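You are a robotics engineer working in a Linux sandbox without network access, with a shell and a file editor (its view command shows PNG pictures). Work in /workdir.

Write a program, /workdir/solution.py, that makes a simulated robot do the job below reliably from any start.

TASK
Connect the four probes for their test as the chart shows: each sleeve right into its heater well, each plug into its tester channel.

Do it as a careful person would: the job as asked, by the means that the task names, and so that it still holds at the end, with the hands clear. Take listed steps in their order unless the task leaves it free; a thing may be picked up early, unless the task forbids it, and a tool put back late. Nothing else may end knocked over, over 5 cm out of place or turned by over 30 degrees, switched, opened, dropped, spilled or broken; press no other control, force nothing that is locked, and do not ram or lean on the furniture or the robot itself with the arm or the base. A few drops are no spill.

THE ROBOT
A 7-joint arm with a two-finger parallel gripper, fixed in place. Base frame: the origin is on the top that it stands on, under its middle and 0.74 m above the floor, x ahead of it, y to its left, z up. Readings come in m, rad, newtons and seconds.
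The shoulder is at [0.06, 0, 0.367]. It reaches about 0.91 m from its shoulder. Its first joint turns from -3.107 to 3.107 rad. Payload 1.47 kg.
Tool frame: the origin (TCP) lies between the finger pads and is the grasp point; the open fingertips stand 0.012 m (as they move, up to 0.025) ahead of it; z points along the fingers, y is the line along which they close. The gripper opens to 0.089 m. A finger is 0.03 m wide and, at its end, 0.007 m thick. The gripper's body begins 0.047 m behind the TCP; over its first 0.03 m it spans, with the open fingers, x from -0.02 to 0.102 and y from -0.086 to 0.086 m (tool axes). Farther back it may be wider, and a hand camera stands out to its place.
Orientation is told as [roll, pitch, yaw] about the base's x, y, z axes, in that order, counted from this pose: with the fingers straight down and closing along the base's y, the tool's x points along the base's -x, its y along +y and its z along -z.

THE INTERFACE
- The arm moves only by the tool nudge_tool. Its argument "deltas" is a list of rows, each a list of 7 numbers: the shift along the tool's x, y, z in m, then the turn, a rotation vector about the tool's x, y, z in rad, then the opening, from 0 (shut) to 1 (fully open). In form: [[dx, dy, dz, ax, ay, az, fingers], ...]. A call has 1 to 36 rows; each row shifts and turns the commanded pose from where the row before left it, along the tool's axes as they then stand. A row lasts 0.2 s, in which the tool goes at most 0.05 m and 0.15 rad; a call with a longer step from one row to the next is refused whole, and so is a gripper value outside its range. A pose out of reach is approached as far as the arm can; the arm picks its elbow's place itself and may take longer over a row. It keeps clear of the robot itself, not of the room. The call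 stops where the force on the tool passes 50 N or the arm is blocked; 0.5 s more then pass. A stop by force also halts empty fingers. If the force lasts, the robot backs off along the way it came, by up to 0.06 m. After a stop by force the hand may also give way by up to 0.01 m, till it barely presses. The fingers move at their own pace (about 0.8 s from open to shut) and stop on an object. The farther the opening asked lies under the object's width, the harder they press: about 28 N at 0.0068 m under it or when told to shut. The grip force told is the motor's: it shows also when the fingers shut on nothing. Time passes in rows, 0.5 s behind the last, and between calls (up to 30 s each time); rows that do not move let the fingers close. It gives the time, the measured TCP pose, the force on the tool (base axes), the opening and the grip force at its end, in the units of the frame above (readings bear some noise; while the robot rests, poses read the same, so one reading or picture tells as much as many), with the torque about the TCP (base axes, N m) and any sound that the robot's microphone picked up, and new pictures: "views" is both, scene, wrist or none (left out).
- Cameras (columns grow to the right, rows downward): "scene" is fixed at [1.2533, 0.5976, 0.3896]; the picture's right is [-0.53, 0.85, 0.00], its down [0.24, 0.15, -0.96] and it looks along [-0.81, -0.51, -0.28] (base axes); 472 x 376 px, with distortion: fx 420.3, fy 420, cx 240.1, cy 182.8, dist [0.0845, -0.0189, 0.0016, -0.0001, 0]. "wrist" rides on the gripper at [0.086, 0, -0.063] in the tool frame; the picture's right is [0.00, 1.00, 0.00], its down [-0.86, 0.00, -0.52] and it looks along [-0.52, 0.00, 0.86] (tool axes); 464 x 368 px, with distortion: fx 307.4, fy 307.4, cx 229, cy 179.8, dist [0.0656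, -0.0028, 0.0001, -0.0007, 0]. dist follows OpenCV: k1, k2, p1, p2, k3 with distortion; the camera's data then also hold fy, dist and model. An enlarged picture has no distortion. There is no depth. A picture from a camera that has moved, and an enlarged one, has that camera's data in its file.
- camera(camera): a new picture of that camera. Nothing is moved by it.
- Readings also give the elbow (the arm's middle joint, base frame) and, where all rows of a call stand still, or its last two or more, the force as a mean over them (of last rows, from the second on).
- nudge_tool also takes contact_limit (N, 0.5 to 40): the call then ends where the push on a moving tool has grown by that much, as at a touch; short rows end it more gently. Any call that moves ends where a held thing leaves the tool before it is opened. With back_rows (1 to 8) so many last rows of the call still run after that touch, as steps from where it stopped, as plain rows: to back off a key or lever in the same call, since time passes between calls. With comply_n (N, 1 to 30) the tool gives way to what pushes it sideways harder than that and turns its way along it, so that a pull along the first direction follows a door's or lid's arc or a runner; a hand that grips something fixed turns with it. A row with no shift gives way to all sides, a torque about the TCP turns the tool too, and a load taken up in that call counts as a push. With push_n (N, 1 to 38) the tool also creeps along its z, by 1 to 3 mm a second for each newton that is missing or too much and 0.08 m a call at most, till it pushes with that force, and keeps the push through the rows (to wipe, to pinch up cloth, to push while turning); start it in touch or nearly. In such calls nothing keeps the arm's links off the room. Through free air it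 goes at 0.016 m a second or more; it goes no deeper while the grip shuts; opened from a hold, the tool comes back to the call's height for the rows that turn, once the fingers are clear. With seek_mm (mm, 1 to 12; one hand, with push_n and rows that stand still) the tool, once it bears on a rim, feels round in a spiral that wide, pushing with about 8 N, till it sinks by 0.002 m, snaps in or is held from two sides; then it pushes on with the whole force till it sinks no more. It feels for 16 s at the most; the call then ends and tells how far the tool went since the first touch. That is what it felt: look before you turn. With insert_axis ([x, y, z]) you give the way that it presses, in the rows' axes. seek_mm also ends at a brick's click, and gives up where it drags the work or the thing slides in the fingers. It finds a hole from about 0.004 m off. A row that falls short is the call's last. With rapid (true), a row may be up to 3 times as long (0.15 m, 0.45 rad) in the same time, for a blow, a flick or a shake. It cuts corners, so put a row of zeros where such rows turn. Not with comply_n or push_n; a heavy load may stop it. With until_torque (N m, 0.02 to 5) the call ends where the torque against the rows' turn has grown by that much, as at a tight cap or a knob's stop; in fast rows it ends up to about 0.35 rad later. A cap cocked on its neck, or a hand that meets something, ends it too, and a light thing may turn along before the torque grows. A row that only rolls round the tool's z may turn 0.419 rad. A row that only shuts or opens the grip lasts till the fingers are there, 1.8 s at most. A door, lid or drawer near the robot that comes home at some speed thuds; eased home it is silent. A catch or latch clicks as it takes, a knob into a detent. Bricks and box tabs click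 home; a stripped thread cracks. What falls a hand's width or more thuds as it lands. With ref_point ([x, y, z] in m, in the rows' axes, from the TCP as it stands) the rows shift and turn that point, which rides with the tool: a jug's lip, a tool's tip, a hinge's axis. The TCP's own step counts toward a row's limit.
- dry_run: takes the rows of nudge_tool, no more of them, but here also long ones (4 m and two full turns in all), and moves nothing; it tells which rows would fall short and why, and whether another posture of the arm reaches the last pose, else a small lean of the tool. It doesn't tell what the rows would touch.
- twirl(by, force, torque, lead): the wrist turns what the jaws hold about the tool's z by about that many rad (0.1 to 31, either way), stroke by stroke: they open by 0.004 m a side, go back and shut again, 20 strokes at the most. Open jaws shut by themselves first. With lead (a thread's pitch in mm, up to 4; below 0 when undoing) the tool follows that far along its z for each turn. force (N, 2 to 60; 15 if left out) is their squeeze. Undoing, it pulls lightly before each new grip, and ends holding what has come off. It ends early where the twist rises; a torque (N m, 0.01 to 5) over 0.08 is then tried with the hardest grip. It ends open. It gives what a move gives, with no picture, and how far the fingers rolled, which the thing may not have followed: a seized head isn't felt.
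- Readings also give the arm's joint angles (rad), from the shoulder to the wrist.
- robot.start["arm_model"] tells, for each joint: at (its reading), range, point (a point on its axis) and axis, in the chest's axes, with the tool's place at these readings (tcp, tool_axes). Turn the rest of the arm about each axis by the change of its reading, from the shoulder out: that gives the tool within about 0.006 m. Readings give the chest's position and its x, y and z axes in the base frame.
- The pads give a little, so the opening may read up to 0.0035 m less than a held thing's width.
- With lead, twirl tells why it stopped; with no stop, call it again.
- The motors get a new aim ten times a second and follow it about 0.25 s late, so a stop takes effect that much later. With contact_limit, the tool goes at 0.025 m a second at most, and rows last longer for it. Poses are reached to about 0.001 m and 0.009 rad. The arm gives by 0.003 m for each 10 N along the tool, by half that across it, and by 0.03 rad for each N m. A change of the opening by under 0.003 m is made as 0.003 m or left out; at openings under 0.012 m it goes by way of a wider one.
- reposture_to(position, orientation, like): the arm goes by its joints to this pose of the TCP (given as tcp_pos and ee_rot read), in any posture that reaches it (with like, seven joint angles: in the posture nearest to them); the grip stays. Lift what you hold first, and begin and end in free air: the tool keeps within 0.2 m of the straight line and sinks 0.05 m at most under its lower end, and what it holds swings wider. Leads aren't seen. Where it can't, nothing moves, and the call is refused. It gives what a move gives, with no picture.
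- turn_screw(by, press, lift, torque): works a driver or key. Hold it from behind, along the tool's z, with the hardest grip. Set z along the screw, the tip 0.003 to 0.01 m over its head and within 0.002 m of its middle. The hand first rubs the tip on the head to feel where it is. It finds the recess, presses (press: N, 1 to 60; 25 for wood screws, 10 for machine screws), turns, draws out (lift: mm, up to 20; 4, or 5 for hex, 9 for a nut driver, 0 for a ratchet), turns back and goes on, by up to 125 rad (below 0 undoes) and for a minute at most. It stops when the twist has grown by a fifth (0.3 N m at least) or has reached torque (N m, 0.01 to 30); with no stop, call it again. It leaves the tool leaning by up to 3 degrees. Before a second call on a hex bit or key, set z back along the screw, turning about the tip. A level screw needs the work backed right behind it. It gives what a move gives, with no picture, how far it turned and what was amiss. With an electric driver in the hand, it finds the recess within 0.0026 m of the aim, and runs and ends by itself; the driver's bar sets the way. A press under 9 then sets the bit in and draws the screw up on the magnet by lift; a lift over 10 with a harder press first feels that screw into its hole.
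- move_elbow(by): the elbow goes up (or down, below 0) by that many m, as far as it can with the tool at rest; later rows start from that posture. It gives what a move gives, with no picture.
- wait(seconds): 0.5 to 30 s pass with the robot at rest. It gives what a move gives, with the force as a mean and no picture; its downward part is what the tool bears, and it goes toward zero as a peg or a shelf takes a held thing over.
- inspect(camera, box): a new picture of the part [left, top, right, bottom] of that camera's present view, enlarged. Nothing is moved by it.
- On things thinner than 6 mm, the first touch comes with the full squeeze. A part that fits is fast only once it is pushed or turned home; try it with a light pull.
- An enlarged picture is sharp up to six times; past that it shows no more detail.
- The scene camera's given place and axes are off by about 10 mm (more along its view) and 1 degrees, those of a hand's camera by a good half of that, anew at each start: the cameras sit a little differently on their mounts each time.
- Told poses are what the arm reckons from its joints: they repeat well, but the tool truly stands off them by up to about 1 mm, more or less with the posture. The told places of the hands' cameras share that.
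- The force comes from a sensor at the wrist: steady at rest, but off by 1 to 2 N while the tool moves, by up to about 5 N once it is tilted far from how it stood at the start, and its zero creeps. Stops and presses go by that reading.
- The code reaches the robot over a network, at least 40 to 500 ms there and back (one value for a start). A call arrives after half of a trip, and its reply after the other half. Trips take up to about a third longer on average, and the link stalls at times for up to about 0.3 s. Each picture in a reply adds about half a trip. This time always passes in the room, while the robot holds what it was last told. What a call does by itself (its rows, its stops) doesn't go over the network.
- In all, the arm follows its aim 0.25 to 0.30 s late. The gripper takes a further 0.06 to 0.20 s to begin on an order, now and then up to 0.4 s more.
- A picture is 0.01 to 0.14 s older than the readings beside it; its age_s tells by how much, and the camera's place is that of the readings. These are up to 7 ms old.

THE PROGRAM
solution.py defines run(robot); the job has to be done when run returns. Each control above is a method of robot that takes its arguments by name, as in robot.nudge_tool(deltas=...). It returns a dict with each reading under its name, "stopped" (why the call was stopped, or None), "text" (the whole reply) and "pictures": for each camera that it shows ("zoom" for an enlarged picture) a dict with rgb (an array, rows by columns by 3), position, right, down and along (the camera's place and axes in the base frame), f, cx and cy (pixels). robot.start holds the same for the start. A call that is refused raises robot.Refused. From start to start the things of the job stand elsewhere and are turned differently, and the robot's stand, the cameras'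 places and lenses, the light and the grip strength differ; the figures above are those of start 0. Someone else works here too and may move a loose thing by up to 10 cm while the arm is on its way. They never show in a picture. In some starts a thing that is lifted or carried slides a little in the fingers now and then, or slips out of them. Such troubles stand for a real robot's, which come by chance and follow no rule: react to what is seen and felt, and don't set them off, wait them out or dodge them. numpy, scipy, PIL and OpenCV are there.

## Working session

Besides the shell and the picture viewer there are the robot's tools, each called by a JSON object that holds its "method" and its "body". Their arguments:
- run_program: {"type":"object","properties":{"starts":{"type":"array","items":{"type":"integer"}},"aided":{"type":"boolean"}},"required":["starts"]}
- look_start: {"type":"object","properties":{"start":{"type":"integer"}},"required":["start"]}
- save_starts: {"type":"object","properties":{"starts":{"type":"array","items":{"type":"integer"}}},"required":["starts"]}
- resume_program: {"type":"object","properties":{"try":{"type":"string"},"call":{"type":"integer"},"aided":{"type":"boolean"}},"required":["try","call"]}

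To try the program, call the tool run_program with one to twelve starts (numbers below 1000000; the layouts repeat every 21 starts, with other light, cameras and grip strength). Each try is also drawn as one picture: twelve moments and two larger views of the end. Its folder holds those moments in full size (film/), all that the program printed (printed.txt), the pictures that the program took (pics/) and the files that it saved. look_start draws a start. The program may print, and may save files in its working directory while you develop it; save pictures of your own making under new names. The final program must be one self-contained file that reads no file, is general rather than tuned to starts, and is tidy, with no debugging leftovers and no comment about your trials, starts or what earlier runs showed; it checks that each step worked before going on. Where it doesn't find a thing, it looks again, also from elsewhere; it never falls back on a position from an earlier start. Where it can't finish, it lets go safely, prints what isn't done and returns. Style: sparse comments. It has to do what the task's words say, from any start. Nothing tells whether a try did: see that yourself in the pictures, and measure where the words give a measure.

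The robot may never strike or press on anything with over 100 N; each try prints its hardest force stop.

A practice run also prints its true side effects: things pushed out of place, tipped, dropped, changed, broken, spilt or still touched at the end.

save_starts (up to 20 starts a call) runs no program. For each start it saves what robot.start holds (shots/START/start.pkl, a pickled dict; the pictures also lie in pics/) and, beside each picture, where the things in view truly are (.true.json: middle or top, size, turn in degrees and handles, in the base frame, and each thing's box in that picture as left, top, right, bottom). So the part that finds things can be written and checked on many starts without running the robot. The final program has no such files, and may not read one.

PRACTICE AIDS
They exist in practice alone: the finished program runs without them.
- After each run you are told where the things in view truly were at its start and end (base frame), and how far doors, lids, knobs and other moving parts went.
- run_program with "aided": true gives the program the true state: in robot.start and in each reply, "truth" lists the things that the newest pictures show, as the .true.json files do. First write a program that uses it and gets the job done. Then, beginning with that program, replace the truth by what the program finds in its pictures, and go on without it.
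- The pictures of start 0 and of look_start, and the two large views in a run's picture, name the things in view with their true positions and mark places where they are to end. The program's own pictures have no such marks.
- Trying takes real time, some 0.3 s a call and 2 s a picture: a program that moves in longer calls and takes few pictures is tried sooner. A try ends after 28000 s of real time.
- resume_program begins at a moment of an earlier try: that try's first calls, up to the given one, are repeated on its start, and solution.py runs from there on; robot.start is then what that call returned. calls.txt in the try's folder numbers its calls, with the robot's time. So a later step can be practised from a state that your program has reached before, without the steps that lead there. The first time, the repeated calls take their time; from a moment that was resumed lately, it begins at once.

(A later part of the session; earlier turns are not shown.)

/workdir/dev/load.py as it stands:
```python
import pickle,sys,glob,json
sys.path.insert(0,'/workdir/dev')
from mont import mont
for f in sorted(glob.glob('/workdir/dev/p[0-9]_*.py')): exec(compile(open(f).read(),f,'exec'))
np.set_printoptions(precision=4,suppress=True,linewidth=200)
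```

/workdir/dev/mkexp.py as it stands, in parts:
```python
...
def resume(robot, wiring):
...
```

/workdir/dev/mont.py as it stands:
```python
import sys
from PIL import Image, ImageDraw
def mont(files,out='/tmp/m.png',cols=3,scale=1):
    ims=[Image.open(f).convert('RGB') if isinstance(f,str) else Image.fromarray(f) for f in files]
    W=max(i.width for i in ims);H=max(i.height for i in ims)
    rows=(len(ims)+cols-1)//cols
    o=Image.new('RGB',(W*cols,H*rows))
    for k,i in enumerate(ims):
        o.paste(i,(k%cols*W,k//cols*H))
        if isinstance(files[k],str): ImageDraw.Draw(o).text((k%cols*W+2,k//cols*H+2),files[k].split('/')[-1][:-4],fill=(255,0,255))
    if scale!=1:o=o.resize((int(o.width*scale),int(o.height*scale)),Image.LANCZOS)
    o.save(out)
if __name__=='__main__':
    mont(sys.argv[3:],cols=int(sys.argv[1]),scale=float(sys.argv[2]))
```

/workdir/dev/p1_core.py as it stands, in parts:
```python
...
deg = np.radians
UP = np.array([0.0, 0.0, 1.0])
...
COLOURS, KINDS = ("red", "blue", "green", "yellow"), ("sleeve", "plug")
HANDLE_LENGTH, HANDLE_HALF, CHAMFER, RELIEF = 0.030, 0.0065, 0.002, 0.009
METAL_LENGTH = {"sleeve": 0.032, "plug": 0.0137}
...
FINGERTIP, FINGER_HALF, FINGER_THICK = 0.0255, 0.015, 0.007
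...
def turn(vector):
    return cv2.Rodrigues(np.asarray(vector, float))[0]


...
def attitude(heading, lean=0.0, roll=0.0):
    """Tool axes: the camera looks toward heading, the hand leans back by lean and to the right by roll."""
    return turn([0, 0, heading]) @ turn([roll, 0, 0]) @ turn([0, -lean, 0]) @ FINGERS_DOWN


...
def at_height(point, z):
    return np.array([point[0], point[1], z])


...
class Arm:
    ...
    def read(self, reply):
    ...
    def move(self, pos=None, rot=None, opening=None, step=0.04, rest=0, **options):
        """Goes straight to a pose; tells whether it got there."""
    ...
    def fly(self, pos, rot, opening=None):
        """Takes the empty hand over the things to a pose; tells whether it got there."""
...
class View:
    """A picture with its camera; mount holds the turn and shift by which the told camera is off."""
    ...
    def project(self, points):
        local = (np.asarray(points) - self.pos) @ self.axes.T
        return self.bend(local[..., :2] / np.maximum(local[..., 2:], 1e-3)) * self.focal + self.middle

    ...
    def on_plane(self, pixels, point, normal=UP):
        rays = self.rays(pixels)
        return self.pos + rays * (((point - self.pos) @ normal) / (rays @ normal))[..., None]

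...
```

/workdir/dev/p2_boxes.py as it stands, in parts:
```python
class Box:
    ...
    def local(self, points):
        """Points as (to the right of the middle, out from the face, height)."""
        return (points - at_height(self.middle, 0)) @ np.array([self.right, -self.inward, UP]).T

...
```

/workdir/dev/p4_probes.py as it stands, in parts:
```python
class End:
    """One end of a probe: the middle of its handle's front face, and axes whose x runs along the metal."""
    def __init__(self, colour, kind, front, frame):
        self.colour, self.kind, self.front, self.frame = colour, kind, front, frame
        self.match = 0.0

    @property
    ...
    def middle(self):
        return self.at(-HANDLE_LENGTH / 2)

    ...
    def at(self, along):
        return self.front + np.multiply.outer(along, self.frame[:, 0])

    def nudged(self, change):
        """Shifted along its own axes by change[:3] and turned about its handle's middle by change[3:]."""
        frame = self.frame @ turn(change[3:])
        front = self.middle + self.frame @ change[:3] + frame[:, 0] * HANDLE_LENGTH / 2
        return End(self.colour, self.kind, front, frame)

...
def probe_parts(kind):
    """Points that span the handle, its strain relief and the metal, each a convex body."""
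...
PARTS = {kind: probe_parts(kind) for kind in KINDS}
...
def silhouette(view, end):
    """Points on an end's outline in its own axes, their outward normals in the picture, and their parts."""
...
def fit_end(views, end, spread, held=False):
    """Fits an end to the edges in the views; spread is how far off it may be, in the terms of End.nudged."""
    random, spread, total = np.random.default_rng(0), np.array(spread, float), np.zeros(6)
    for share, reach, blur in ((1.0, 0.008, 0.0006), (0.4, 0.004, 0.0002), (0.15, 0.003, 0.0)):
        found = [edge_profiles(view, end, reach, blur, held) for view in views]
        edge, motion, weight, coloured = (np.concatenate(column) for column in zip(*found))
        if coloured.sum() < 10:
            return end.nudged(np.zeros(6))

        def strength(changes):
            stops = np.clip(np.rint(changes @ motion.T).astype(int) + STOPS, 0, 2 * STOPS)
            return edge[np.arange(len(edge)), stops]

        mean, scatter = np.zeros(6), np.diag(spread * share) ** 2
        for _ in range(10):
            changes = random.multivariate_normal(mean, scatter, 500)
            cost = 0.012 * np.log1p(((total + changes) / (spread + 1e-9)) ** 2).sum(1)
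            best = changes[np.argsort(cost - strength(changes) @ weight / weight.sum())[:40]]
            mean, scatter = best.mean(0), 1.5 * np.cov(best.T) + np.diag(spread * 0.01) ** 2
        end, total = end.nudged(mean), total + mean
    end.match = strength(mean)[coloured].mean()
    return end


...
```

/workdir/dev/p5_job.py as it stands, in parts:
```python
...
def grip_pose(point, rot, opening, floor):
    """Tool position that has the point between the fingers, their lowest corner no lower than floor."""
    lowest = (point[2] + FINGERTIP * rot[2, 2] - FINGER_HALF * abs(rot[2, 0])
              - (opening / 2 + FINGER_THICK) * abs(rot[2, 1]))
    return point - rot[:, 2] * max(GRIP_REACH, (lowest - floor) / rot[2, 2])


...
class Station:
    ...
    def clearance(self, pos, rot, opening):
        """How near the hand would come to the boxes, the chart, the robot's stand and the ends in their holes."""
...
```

```bash
cd /workdir; cat > dev/bench.py <<'EOF'
exec(open('/workdir/dev/load.py').read())
def say(*a): pass
def tag(*a): pass
def cases(tagname, pattern='runs/01[5-9]_*'):
    for r in sorted(glob.glob(pattern)):
        try: L=pickle.load(open(r+'/log.pkl','rb'))
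        except Exception: continue
        for i,l in enumerate(L):
            if l.get('tag')==tagname and l.get('truth'):
                e=End(*l['ends'][0]); t=[t for t in l['truth'] if e.colour in t['name'] and e.kind in t['name']]
                if t: yield r[5:],i,L,View(l['P'],l['mount']),e,t[0]
def mid(e): return e.at((METAL_LENGTH[e.kind]-HANDLE_LENGTH)/2)
def drawn(v,ends):
    im=(np.clip((v.rgb/255.)**0.75,0,1)*255).astype(np.uint8)
    for e,c in zip(ends,((0,255,255),(255,0,255))):
        p,n,k=silhouette(v,e)
        for q in v.project(e.front+p@e.frame.T): cv2.circle(im,(int(q[0]*16),int(q[1]*16)),12,c,-1,cv2.LINE_AA,4)
    return im
EOF
cat > /tmp/t.py <<'EOF'
exec(open('/workdir/dev/bench.py').read())
ims=[]
for r,i,L,v,e,t in cases('near'):
    err=np.degrees(e.pitch)-(t.get('tilt',90)-90)
    print(r[4:],i,e.kind[0],t.get('tilt'),round(np.degrees(e.pitch),1),round(e.middle[2]*1000,1),t['foot_top_z'][1],end=' | ')
    if abs(err)>2.5: ims.append(drawn(v,[e]))
mont(ims[:6],cols=3,scale=1)
EOF
python3 /tmp/t.py
```

```text
start0 30 s 90 -1.5 10.1 0.017 | start0 87 s 89 -4.8 8.7 0.013 | start0 97 p 90 -1.2 7.4 0.013 | start0 104 s 90 -0.9 7.5 0.013 | start0 111 p 90 -3.8 8.4 0.013 | start0 185 p 76 -14.9 10.6 0.02 | start1 23 s 90 -1.4 7.4 0.013 | start1 30 p 90 -3.4 7.4 0.013 | start1 40 s 90 -0.7 6.2 0.013 | start1 50 p 90 -1.6 7.0 0.013 | start1 57 s 90 -1.2 7.2 0.013 | start1 64 p 90 -3.3 7.6 0.013 | start1 79 s 88 -2.1 6.3 0.014 | start1 86 p 90 -3.2 7.7 0.013 | start2 18 s 90 -0.9 7.0 0.013 | start2 25 p 90 -0.2 6.0 0.013 | start2 32 s 90 -0.7 7.1 0.013 | start2 39 p 90 -0.6 6.2 0.013 | start2 49 s 90 -0.7 6.9 0.013 | start2 56 p 90 -0.5 6.2 0.013 | start2 63 s 90 -0.8 7.3 0.013 | start2 70 p 90 -0.1 6.0 0.013 | start3 25 s 90 -0.0 5.9 0.013 |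 start3 32 p 90 -1.3 7.3 0.013 | start3 39 s 90 -0.5 6.5 0.013 | start3 46 p 90 -2.6 7.6 0.013 | start3 56 s 90 -3.9 6.3 0.013 | start3 64 p 90 -1.7 7.4 0.013 | start3 98 p 90 -0.5 5.8 0.013 | 
```

View /tmp/m.png

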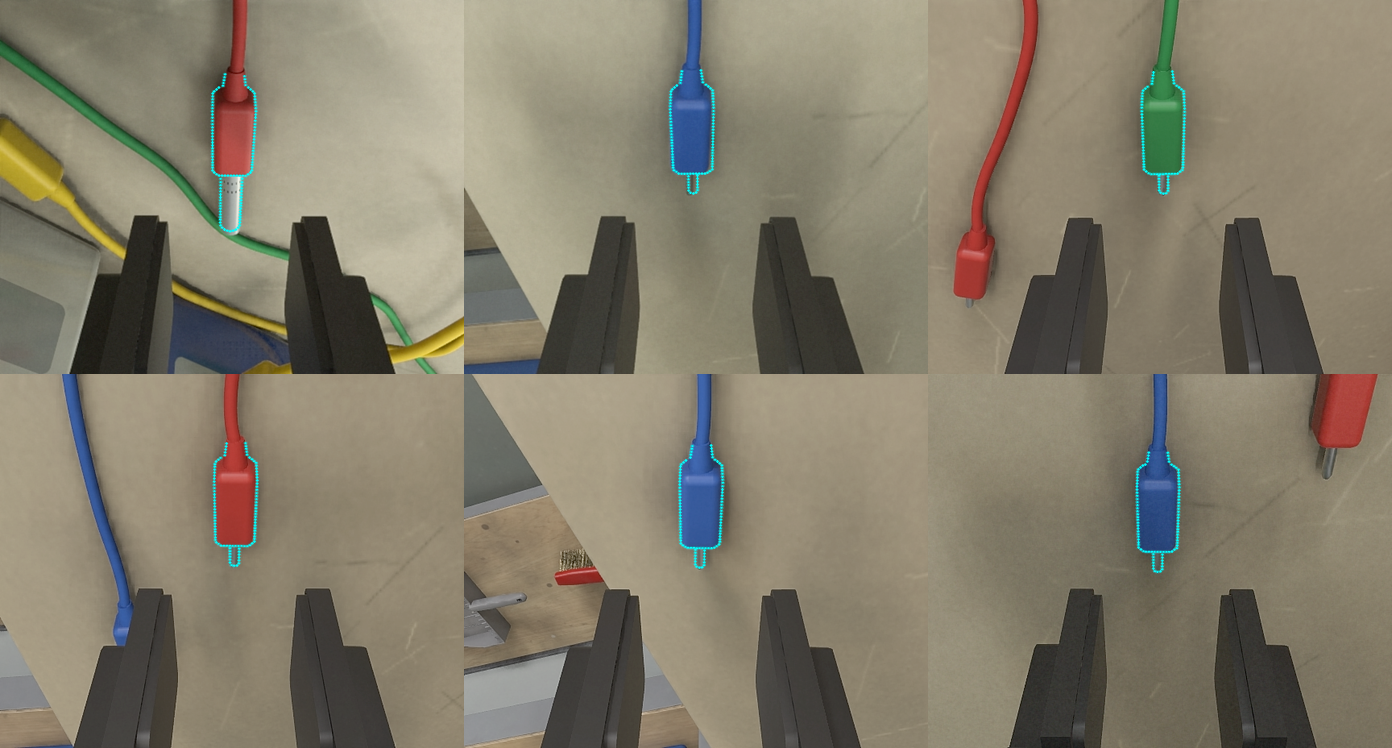

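```bash
cd /workdir; python3 - <<'EOF'
s=open('dev/p4_probes.py').read()
s=s.replace('''        self.match = 0.0
''','''        self.match = self.score = 0.0
''')
s=s.replace('''    end.match = strength(mean)[coloured].mean()
''','''    end.match, end.score = strength(mean)[coloured].mean(), strength(mean) @ weight / weight.sum()
''')
open('dev/p4_probes.py','w').write(s)
EOF
cat > /tmp/t.py <<'EOF'
exec(open('/workdir/dev/bench.py').read())
C=[c for c in cases('grip') if c[5].get('tilt')==90 and c[5]['foot_top_z'][1]==0.013]
for ch in (0.0015,0.002,0.0025,0.003):
    CHAMFER=ch; PARTS={k:probe_parts(k) for k in KINDS}; out={'plug':[],'sleeve':[]}
    for r,i,L,v,e,t in C:
        e=End(e.colour,e.kind,v.on_plane(v.project(e.front),HANDLE_HALF*UP),turn(e.heading*UP))
        f=fit_end([v],e,(0.003,0.0005,0.003,0,0.1,0),True)
        out[e.kind].append([(f.middle[2]-HANDLE_HALF)*1000,np.degrees(f.pitch),f.score])
    for k,o in out.items(): print(ch,k,len(o),np.median(o,0).round(2),np.std(o,0).round(2))
EOF
python3 /tmp/t.py
```

```text
0.0015 plug 13 [-2.45 -1.66  0.64] [1.81 2.53 0.02]
0.0015 sleeve 12 [-2.09 -2.83  0.48] [2.4  6.44 0.06]
0.002 plug 13 [-1.22  0.14  0.71] [1.03 1.59 0.02]
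0.002 sleeve 12 [-0.84 -0.75  0.51] [2.04 6.39 0.07]
0.0025 plug 13 [ 2.09 -1.33  0.67] [0.93 1.31 0.02]
0.0025 sleeve 12 [ 1.99 -1.02  0.55] [1.25 1.51 0.04]
0.003 plug 13 [ 5.35 -2.55  0.57] [1.47 2.32 0.03]
0.003 sleeve 12 [ 1.6  -2.34  0.48] [1.59 5.06 0.07]
```

```bash
cd /workdir; sed -i 's/HANDLE_LENGTH, HANDLE_HALF, CHAMFER, RELIEF = 0.030, 0.0065, 0.002, 0.009/HANDLE_LENGTH, HANDLE_HALF, CHAMFER, RELIEF = 0.030, 0.0065, 0.0022, 0.009/' dev/p1_core.py; cat > /tmp/t.py <<'EOF'
exec(open('/workdir/dev/bench.py').read())
import time
ims=[]; t0=time.time()
for r,i,L,v,e,t in cases('poise'):
    true=t.get('tilt',90)-90
    fits=[fit_end([v],e.nudged(np.array([0,0,0,0,-deg(a),0])),(0.001,0.0004,0.002,0,0.025,0),True) for a in range(-12,13,4)]
    b=max(fits,key=lambda f:f.score)
    err=np.degrees(b.pitch)-true
    print(r[4:],i,e.kind[0],true,'best',round(np.degrees(b.pitch),1),((np.array(t['centre'])-mid(b))@b.frame*1000).round(1)[[0,2]],*[f"{np.degrees(f.pitch):.0f}:{f.score*100:.0f}" for f in fits])
    if abs(err)>1.6 or abs(true)>3: ims.append(drawn(v,[b]))
print(time.time()-t0); mont(ims[:6],cols=3,scale=1)
EOF
python3 /tmp/t.py
```

```text
start0 32 s 8 best 8.0 [-1.  -0.2] -12:51 -12:49 3:58 3:58 4:59 8:70 8:72
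start0 89 s 5 best 4.2 [-0.3  0.3] 3:63 2:63 2:63 4:69 4:69 10:63 12:63
start0 99 p 0 best -1.2 [-0.2  0.1] -1:79 -1:79 -1:77 -1:78 -1:77 -1:78 -1:79
start0 106 s 0 best -0.6 [-0.9 -0.1] -8:44 -5:51 -1:65 -1:64 -1:65 9:58 12:51
start0 113 p 4 best 2.5 [-0.7 -0.4] -1:70 -1:70 -1:70 -0:69 3:73 3:72 3:74
start0 187 p 1 best -0.8 [ 0.4 -0.3] -11:46 -1:73 -1:74 -1:73 -1:73 -1:72 11:51
start1 25 s 3 best 2.5 [ 1.4 -0.2] -5:50 -4:51 2:76 2:77 3:77 7:65 7:65
start1 32 p 4 best 1.4 [ 3.3 -1.3] 1:72 3:71 3:69 3:69 3:70 3:70 3:70
start1 42 s 0 best -0.2 [ 1.4 -0.4] -7:47 -0:74 -0:74 -0:73 -0:73 -0:74 10:58
start1 52 p 0 best -0.3 [1.2 0.3] -0:71 -0:71 -0:73 -0:69 -0:69 -0:72 -0:71
start1 59 s 0 best 0.2 [ 1.  -0.2] -4:49 -3:68 0:78 0:78 0:78 7:65 13:58
start1 66 p 6 best 5.3 [ 1.3 -0.9] 2:71 4:73 4:74 4:74 5:74 5:76 5:76
start1 81 s -2 best -2.3 [0.4 0.4] -13:32 -7:60 -2:72 -2:72 -2:72 9:54 12:38
start1 88 p 4 best 2.8 [ 1.5 -0.4] 2:71 3:70 3:72 3:72 3:72 3:67 3:69
start2 20 s 0 best 0.0 [ 0.2 -0.4] -10:50 -0:74 -0:75 -0:75 0:76 10:65 10:64
start2 27 p 0 best -0.9 [ 0.7 -0.1] -1:75 -1:75 -1:75 -1:72 1:69 -1:72 -1:71
start2 34 s 0 best -0.2 [0.4 0.2] -5:55 -0:77 -0:77 -0:77 -0:76 10:66 10:67
start2 41 p 1 best -0.4 [ 1. -0.] -1:79 -1:80 -1:79 -0:76 -0:80 -0:76 -0:80
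start2 51 s 0 best -0.2 [-0.3  0.2] -10:45 -0:71 -0:71 -0:71 -0:73 9:58 8:60
start2 58 p 0 best -0.0 [-0.1  0.8] -0:79 -0:78 0:78 0:78 -0:79 -0:78 -0:78
start2 65 s 0 best 0.1 [ 0.6 -0.4] -5:50 -2:58 0:73 0:71 0:73 8:59 9:60
start2 72 p 0 best -0.9 [ 0.7 -0.4] -11:53 -1:71 -1:73 -1:72 -1:72 -1:70 -1:70
start3 27 s 0 best 0.2 [ 0.1 -0. ] 0:72 0:72 0:73 0:72 0:73 9:61 9:60
start3 34 p 1 best 0.5 [0.4 0.5] -12:60 1:69 1:65 0:68 2:69 0:69 3:66
start3 41 s 0 best -0.1 [0.5 0.2] -8:47 -5:59 -0:71 -0:71 0:70 8:61 8:61
start3 48 p 0 best 0.2 [-0.1 -0.1] 0:69 1:71 1:72 0:73 0:73 0:71 1:72
start3 58 s 6 best 5.5 [0.1 0.2] 5:82 5:81 5:81 6:82 6:81 5:82 17:61
start3 59 s 0 best -0.3 [0.5 0.8] -5:58 -0:81 -0:80 -0:80 -0:81 9:66 9:67
start3 66 p 0 best -0.1 [0.7 0.5] -0:70 1:68 -0:70 0:64 1:67 1:64 1:68
start3 100 p 0 best -0.4 [-0.4  0.1] -0:71 -0:71 -0:71 -0:71 -0:69 -0:70 -0:68
5.434952974319458
```

View /tmp/m.png

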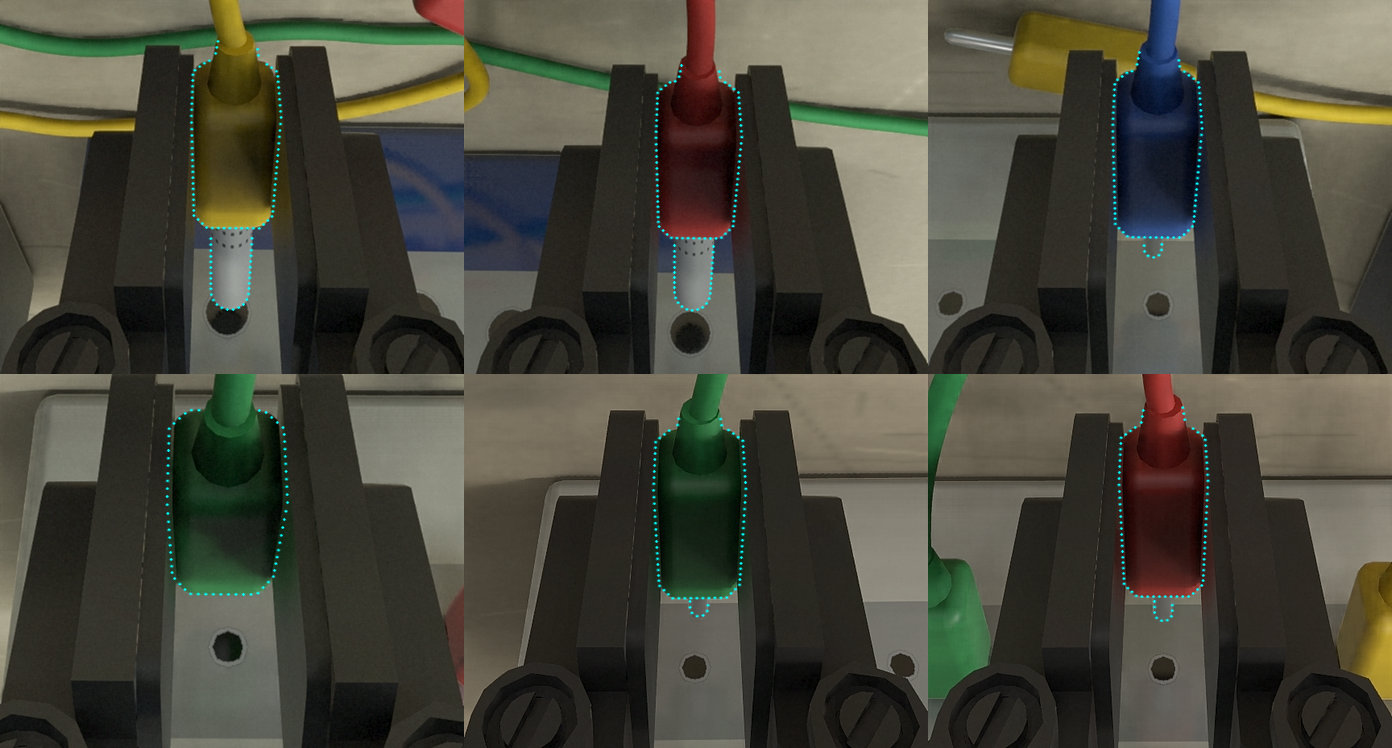

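```bash
cd /workdir; cat > dev/e2.py <<'EOF'
def run(robot):
    j=resume(robot,[0,1,2,3,2,0,3,1]); a=j.arm; a.opening=0.03
    b=j.boxes["plug"]
    a.fly(b.at(0,0.09,0.16),attitude(0),0.024)
    for opening in (0.024,0.014,0.0):
        for roll in (0,10,20,30):
            if opening==0.014 and roll>10 or opening==0 and roll==10: continue
            rot=attitude(0,0,deg(-roll))
            point=b.at(0,0.075,0.03)
            pos=grip_pose(at_height(point,0.0),rot,opening,0.006)
            a.move(pos+0.02*UP,rot,opening,rest=2); a.move(pos,rot,rest=1)
            m=j.clearance(a.pos,a.rot,opening)
            a.move(pos+0.075*b.inward,contact_limit=2.5,step=0.003)
            tipc=a.pos+a.rot[:,2]*FINGERTIP
            print(opening,round(a.gap,4),roll,"tip out",(b.local(tipc)[1:]*1000).round(1),"model gap left",round((m-(a.pos-pos)@b.inward)*1000,1),a.wrench.round(2).tolist(),round(rot[1,2],2))
            a.move(pos+0.02*UP)
    for lean in (0,6):
        rot=attitude(b.heading,deg(lean)); pos=b.at(0,0.05,0.064)
        a.move(pos+0.04*UP-0.03*b.inward,rot,0.013,rest=1); a.move(pos,rest=1); m=j.clearance(a.pos,a.rot,0.013)
        a.move(pos+0.05*b.inward,contact_limit=2.5,step=0.003)
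        print("lean",lean,(b.local(a.pos)[1:]*1000).round(1),round((m-(a.pos-pos)@b.inward)*1000,1),a.wrench.round(2).tolist()); a.move(pos)
    a.move(a.aim+0.1*UP)
EOF
python3 dev/mkexp.py runs/015_start1 14 dev/e2.py; grep -n "camera\|inspect" runs/015_start1/calls.txt | sed -n 12,15p
```

```text
39:39 45.4 s camera
42:42 48.2 s camera
45:45 51.7 s camera
48:48 55.8 s camera
```

{"method": "resume_program", "body": {"try": "015_start1", "call": 45}}

```text
start 1: the program ran to its end; ended at 144 s after 48 calls; force stops 0; side effects: none; picture: runs/016_start1/film.png
truly, at the start (base frame, m): red probe lead middle [0.438, 0.286, 0.003]; red probe sleeve middle [0.664, 0.264, 0.007], turned 6.0 degrees; red jack plug middle [0.223, 0.308, 0.007], turned 148.0 degrees; blue probe lead middle [0.544, 0.354, 0.003]; blue probe sleeve middle [0.77, 0.349, 0.007], turned -1.0 degrees; blue jack plug middle [0.327, 0.359, 0.007], turned -176.0 degrees; green probe lead middle [0.509, 0.161, 0.003]; green probe sleeve middle [0.734, 0.14, 0.007], turned -2.0 degrees; green jack plug middle [0.293, 0.182, 0.007], turned 172.0 degrees; yellow probe lead middle [0.638, 0.227, 0.003]; yellow probe sleeve middle [0.858, 0.177, 0.007], turned -20.0 degrees; yellow jack plug middle [0.426, 0.274, 0.007], turned 173.0 degrees
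truly, at the end (base frame, m): red probe lead middle [0.438, 0.286, 0.003]; red probe sleeve middle [0.664, 0.264, 0.007], turned 6.0 degrees; red jack plug middle [0.223, 0.308, 0.007], turned 148.0 degrees; blue probe lead middle [0.544, 0.354, 0.003]; blue probe sleeve middle [0.77, 0.349, 0.007], turned -1.0 degrees; blue jack plug middle [0.327, 0.359, 0.007], turned -176.0 degrees; green probe lead middle [0.509, 0.161, 0.003]; green probe sleeve middle [0.734, 0.14, 0.007], turned -2.0 degrees; green jack plug middle [0.293, 0.182, 0.007], turned 172.0 degrees; yellow probe lead middle [0.638, 0.227, 0.003]; yellow probe sleeve middle [0.858, 0.177, 0.007], turned -20.0 degrees; yellow jack plug middle [0.426, 0.274, 0.007], turned 173.0 degrees; test chart middle [0.487, -0.161, 0.173], turned -179.0 degrees
0.024 0.024 0 tip out [62.3  6.3] model gap left 4.0 [[-0.1, 1.0, 0.1], [-0.06, -0.03, 0.02]] 0.0
0.024 0.024 10 tip out [49.5  9.5] model gap left 1.9 [[0.1, 0.5, -0.5], [0.02, 0.02, 0.0]] -0.17
0.024 0.0243 20 tip out [34.2 12.5] model gap left 0.1 [[-0.3, 0.4, -0.1], [0.0, -0.02, -0.01]] -0.34
0.024 0.024 30 tip out [19.1 15.2] model gap left -1.3 [[-0.1, 0.7, -0.1], [0.0, 0.0, -0.01]] -0.5
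0.014 0.014 0 tip out [58.2  6. ] model gap left 2.9 [[0.1, 0.6, -0.4], [0.02, 0.01, 0.01]] 0.0
0.014 0.014 10 tip out [44.9  9. ] model gap left 3.7 [[0.0, 0.9, -0.4], [-0.06, 0.02, 0.0]] -0.17
0.0 0.0 0 tip out [50.8  6.2] model gap left -5.7 [[-0.4, 0.3, 0.0], [0.0, -0.04, 0.0]] 0.0
0.0 0.0 20 tip out [25.5  8.6] model gap left 2.8 [[0.1, 0.2, 0.0], [-0.01, 0.02, -0.01]] -0.34
0.0 0.0 30 tip out [11.1 10.3] model gap left 2.0 [[-0.1, 0.5, 0.3], [-0.03, 0.0, 0.0]] -0.5
lean 0 [18.7 64.1] -1.2 [[-0.3, 0.4, -0.2], [-0.03, -0.03, 0.0]]
lean 6 [16.3 64.3] -1.3 [[0.2, 0.4, -0.1], [0.06, 0.03, 0.01]]
```

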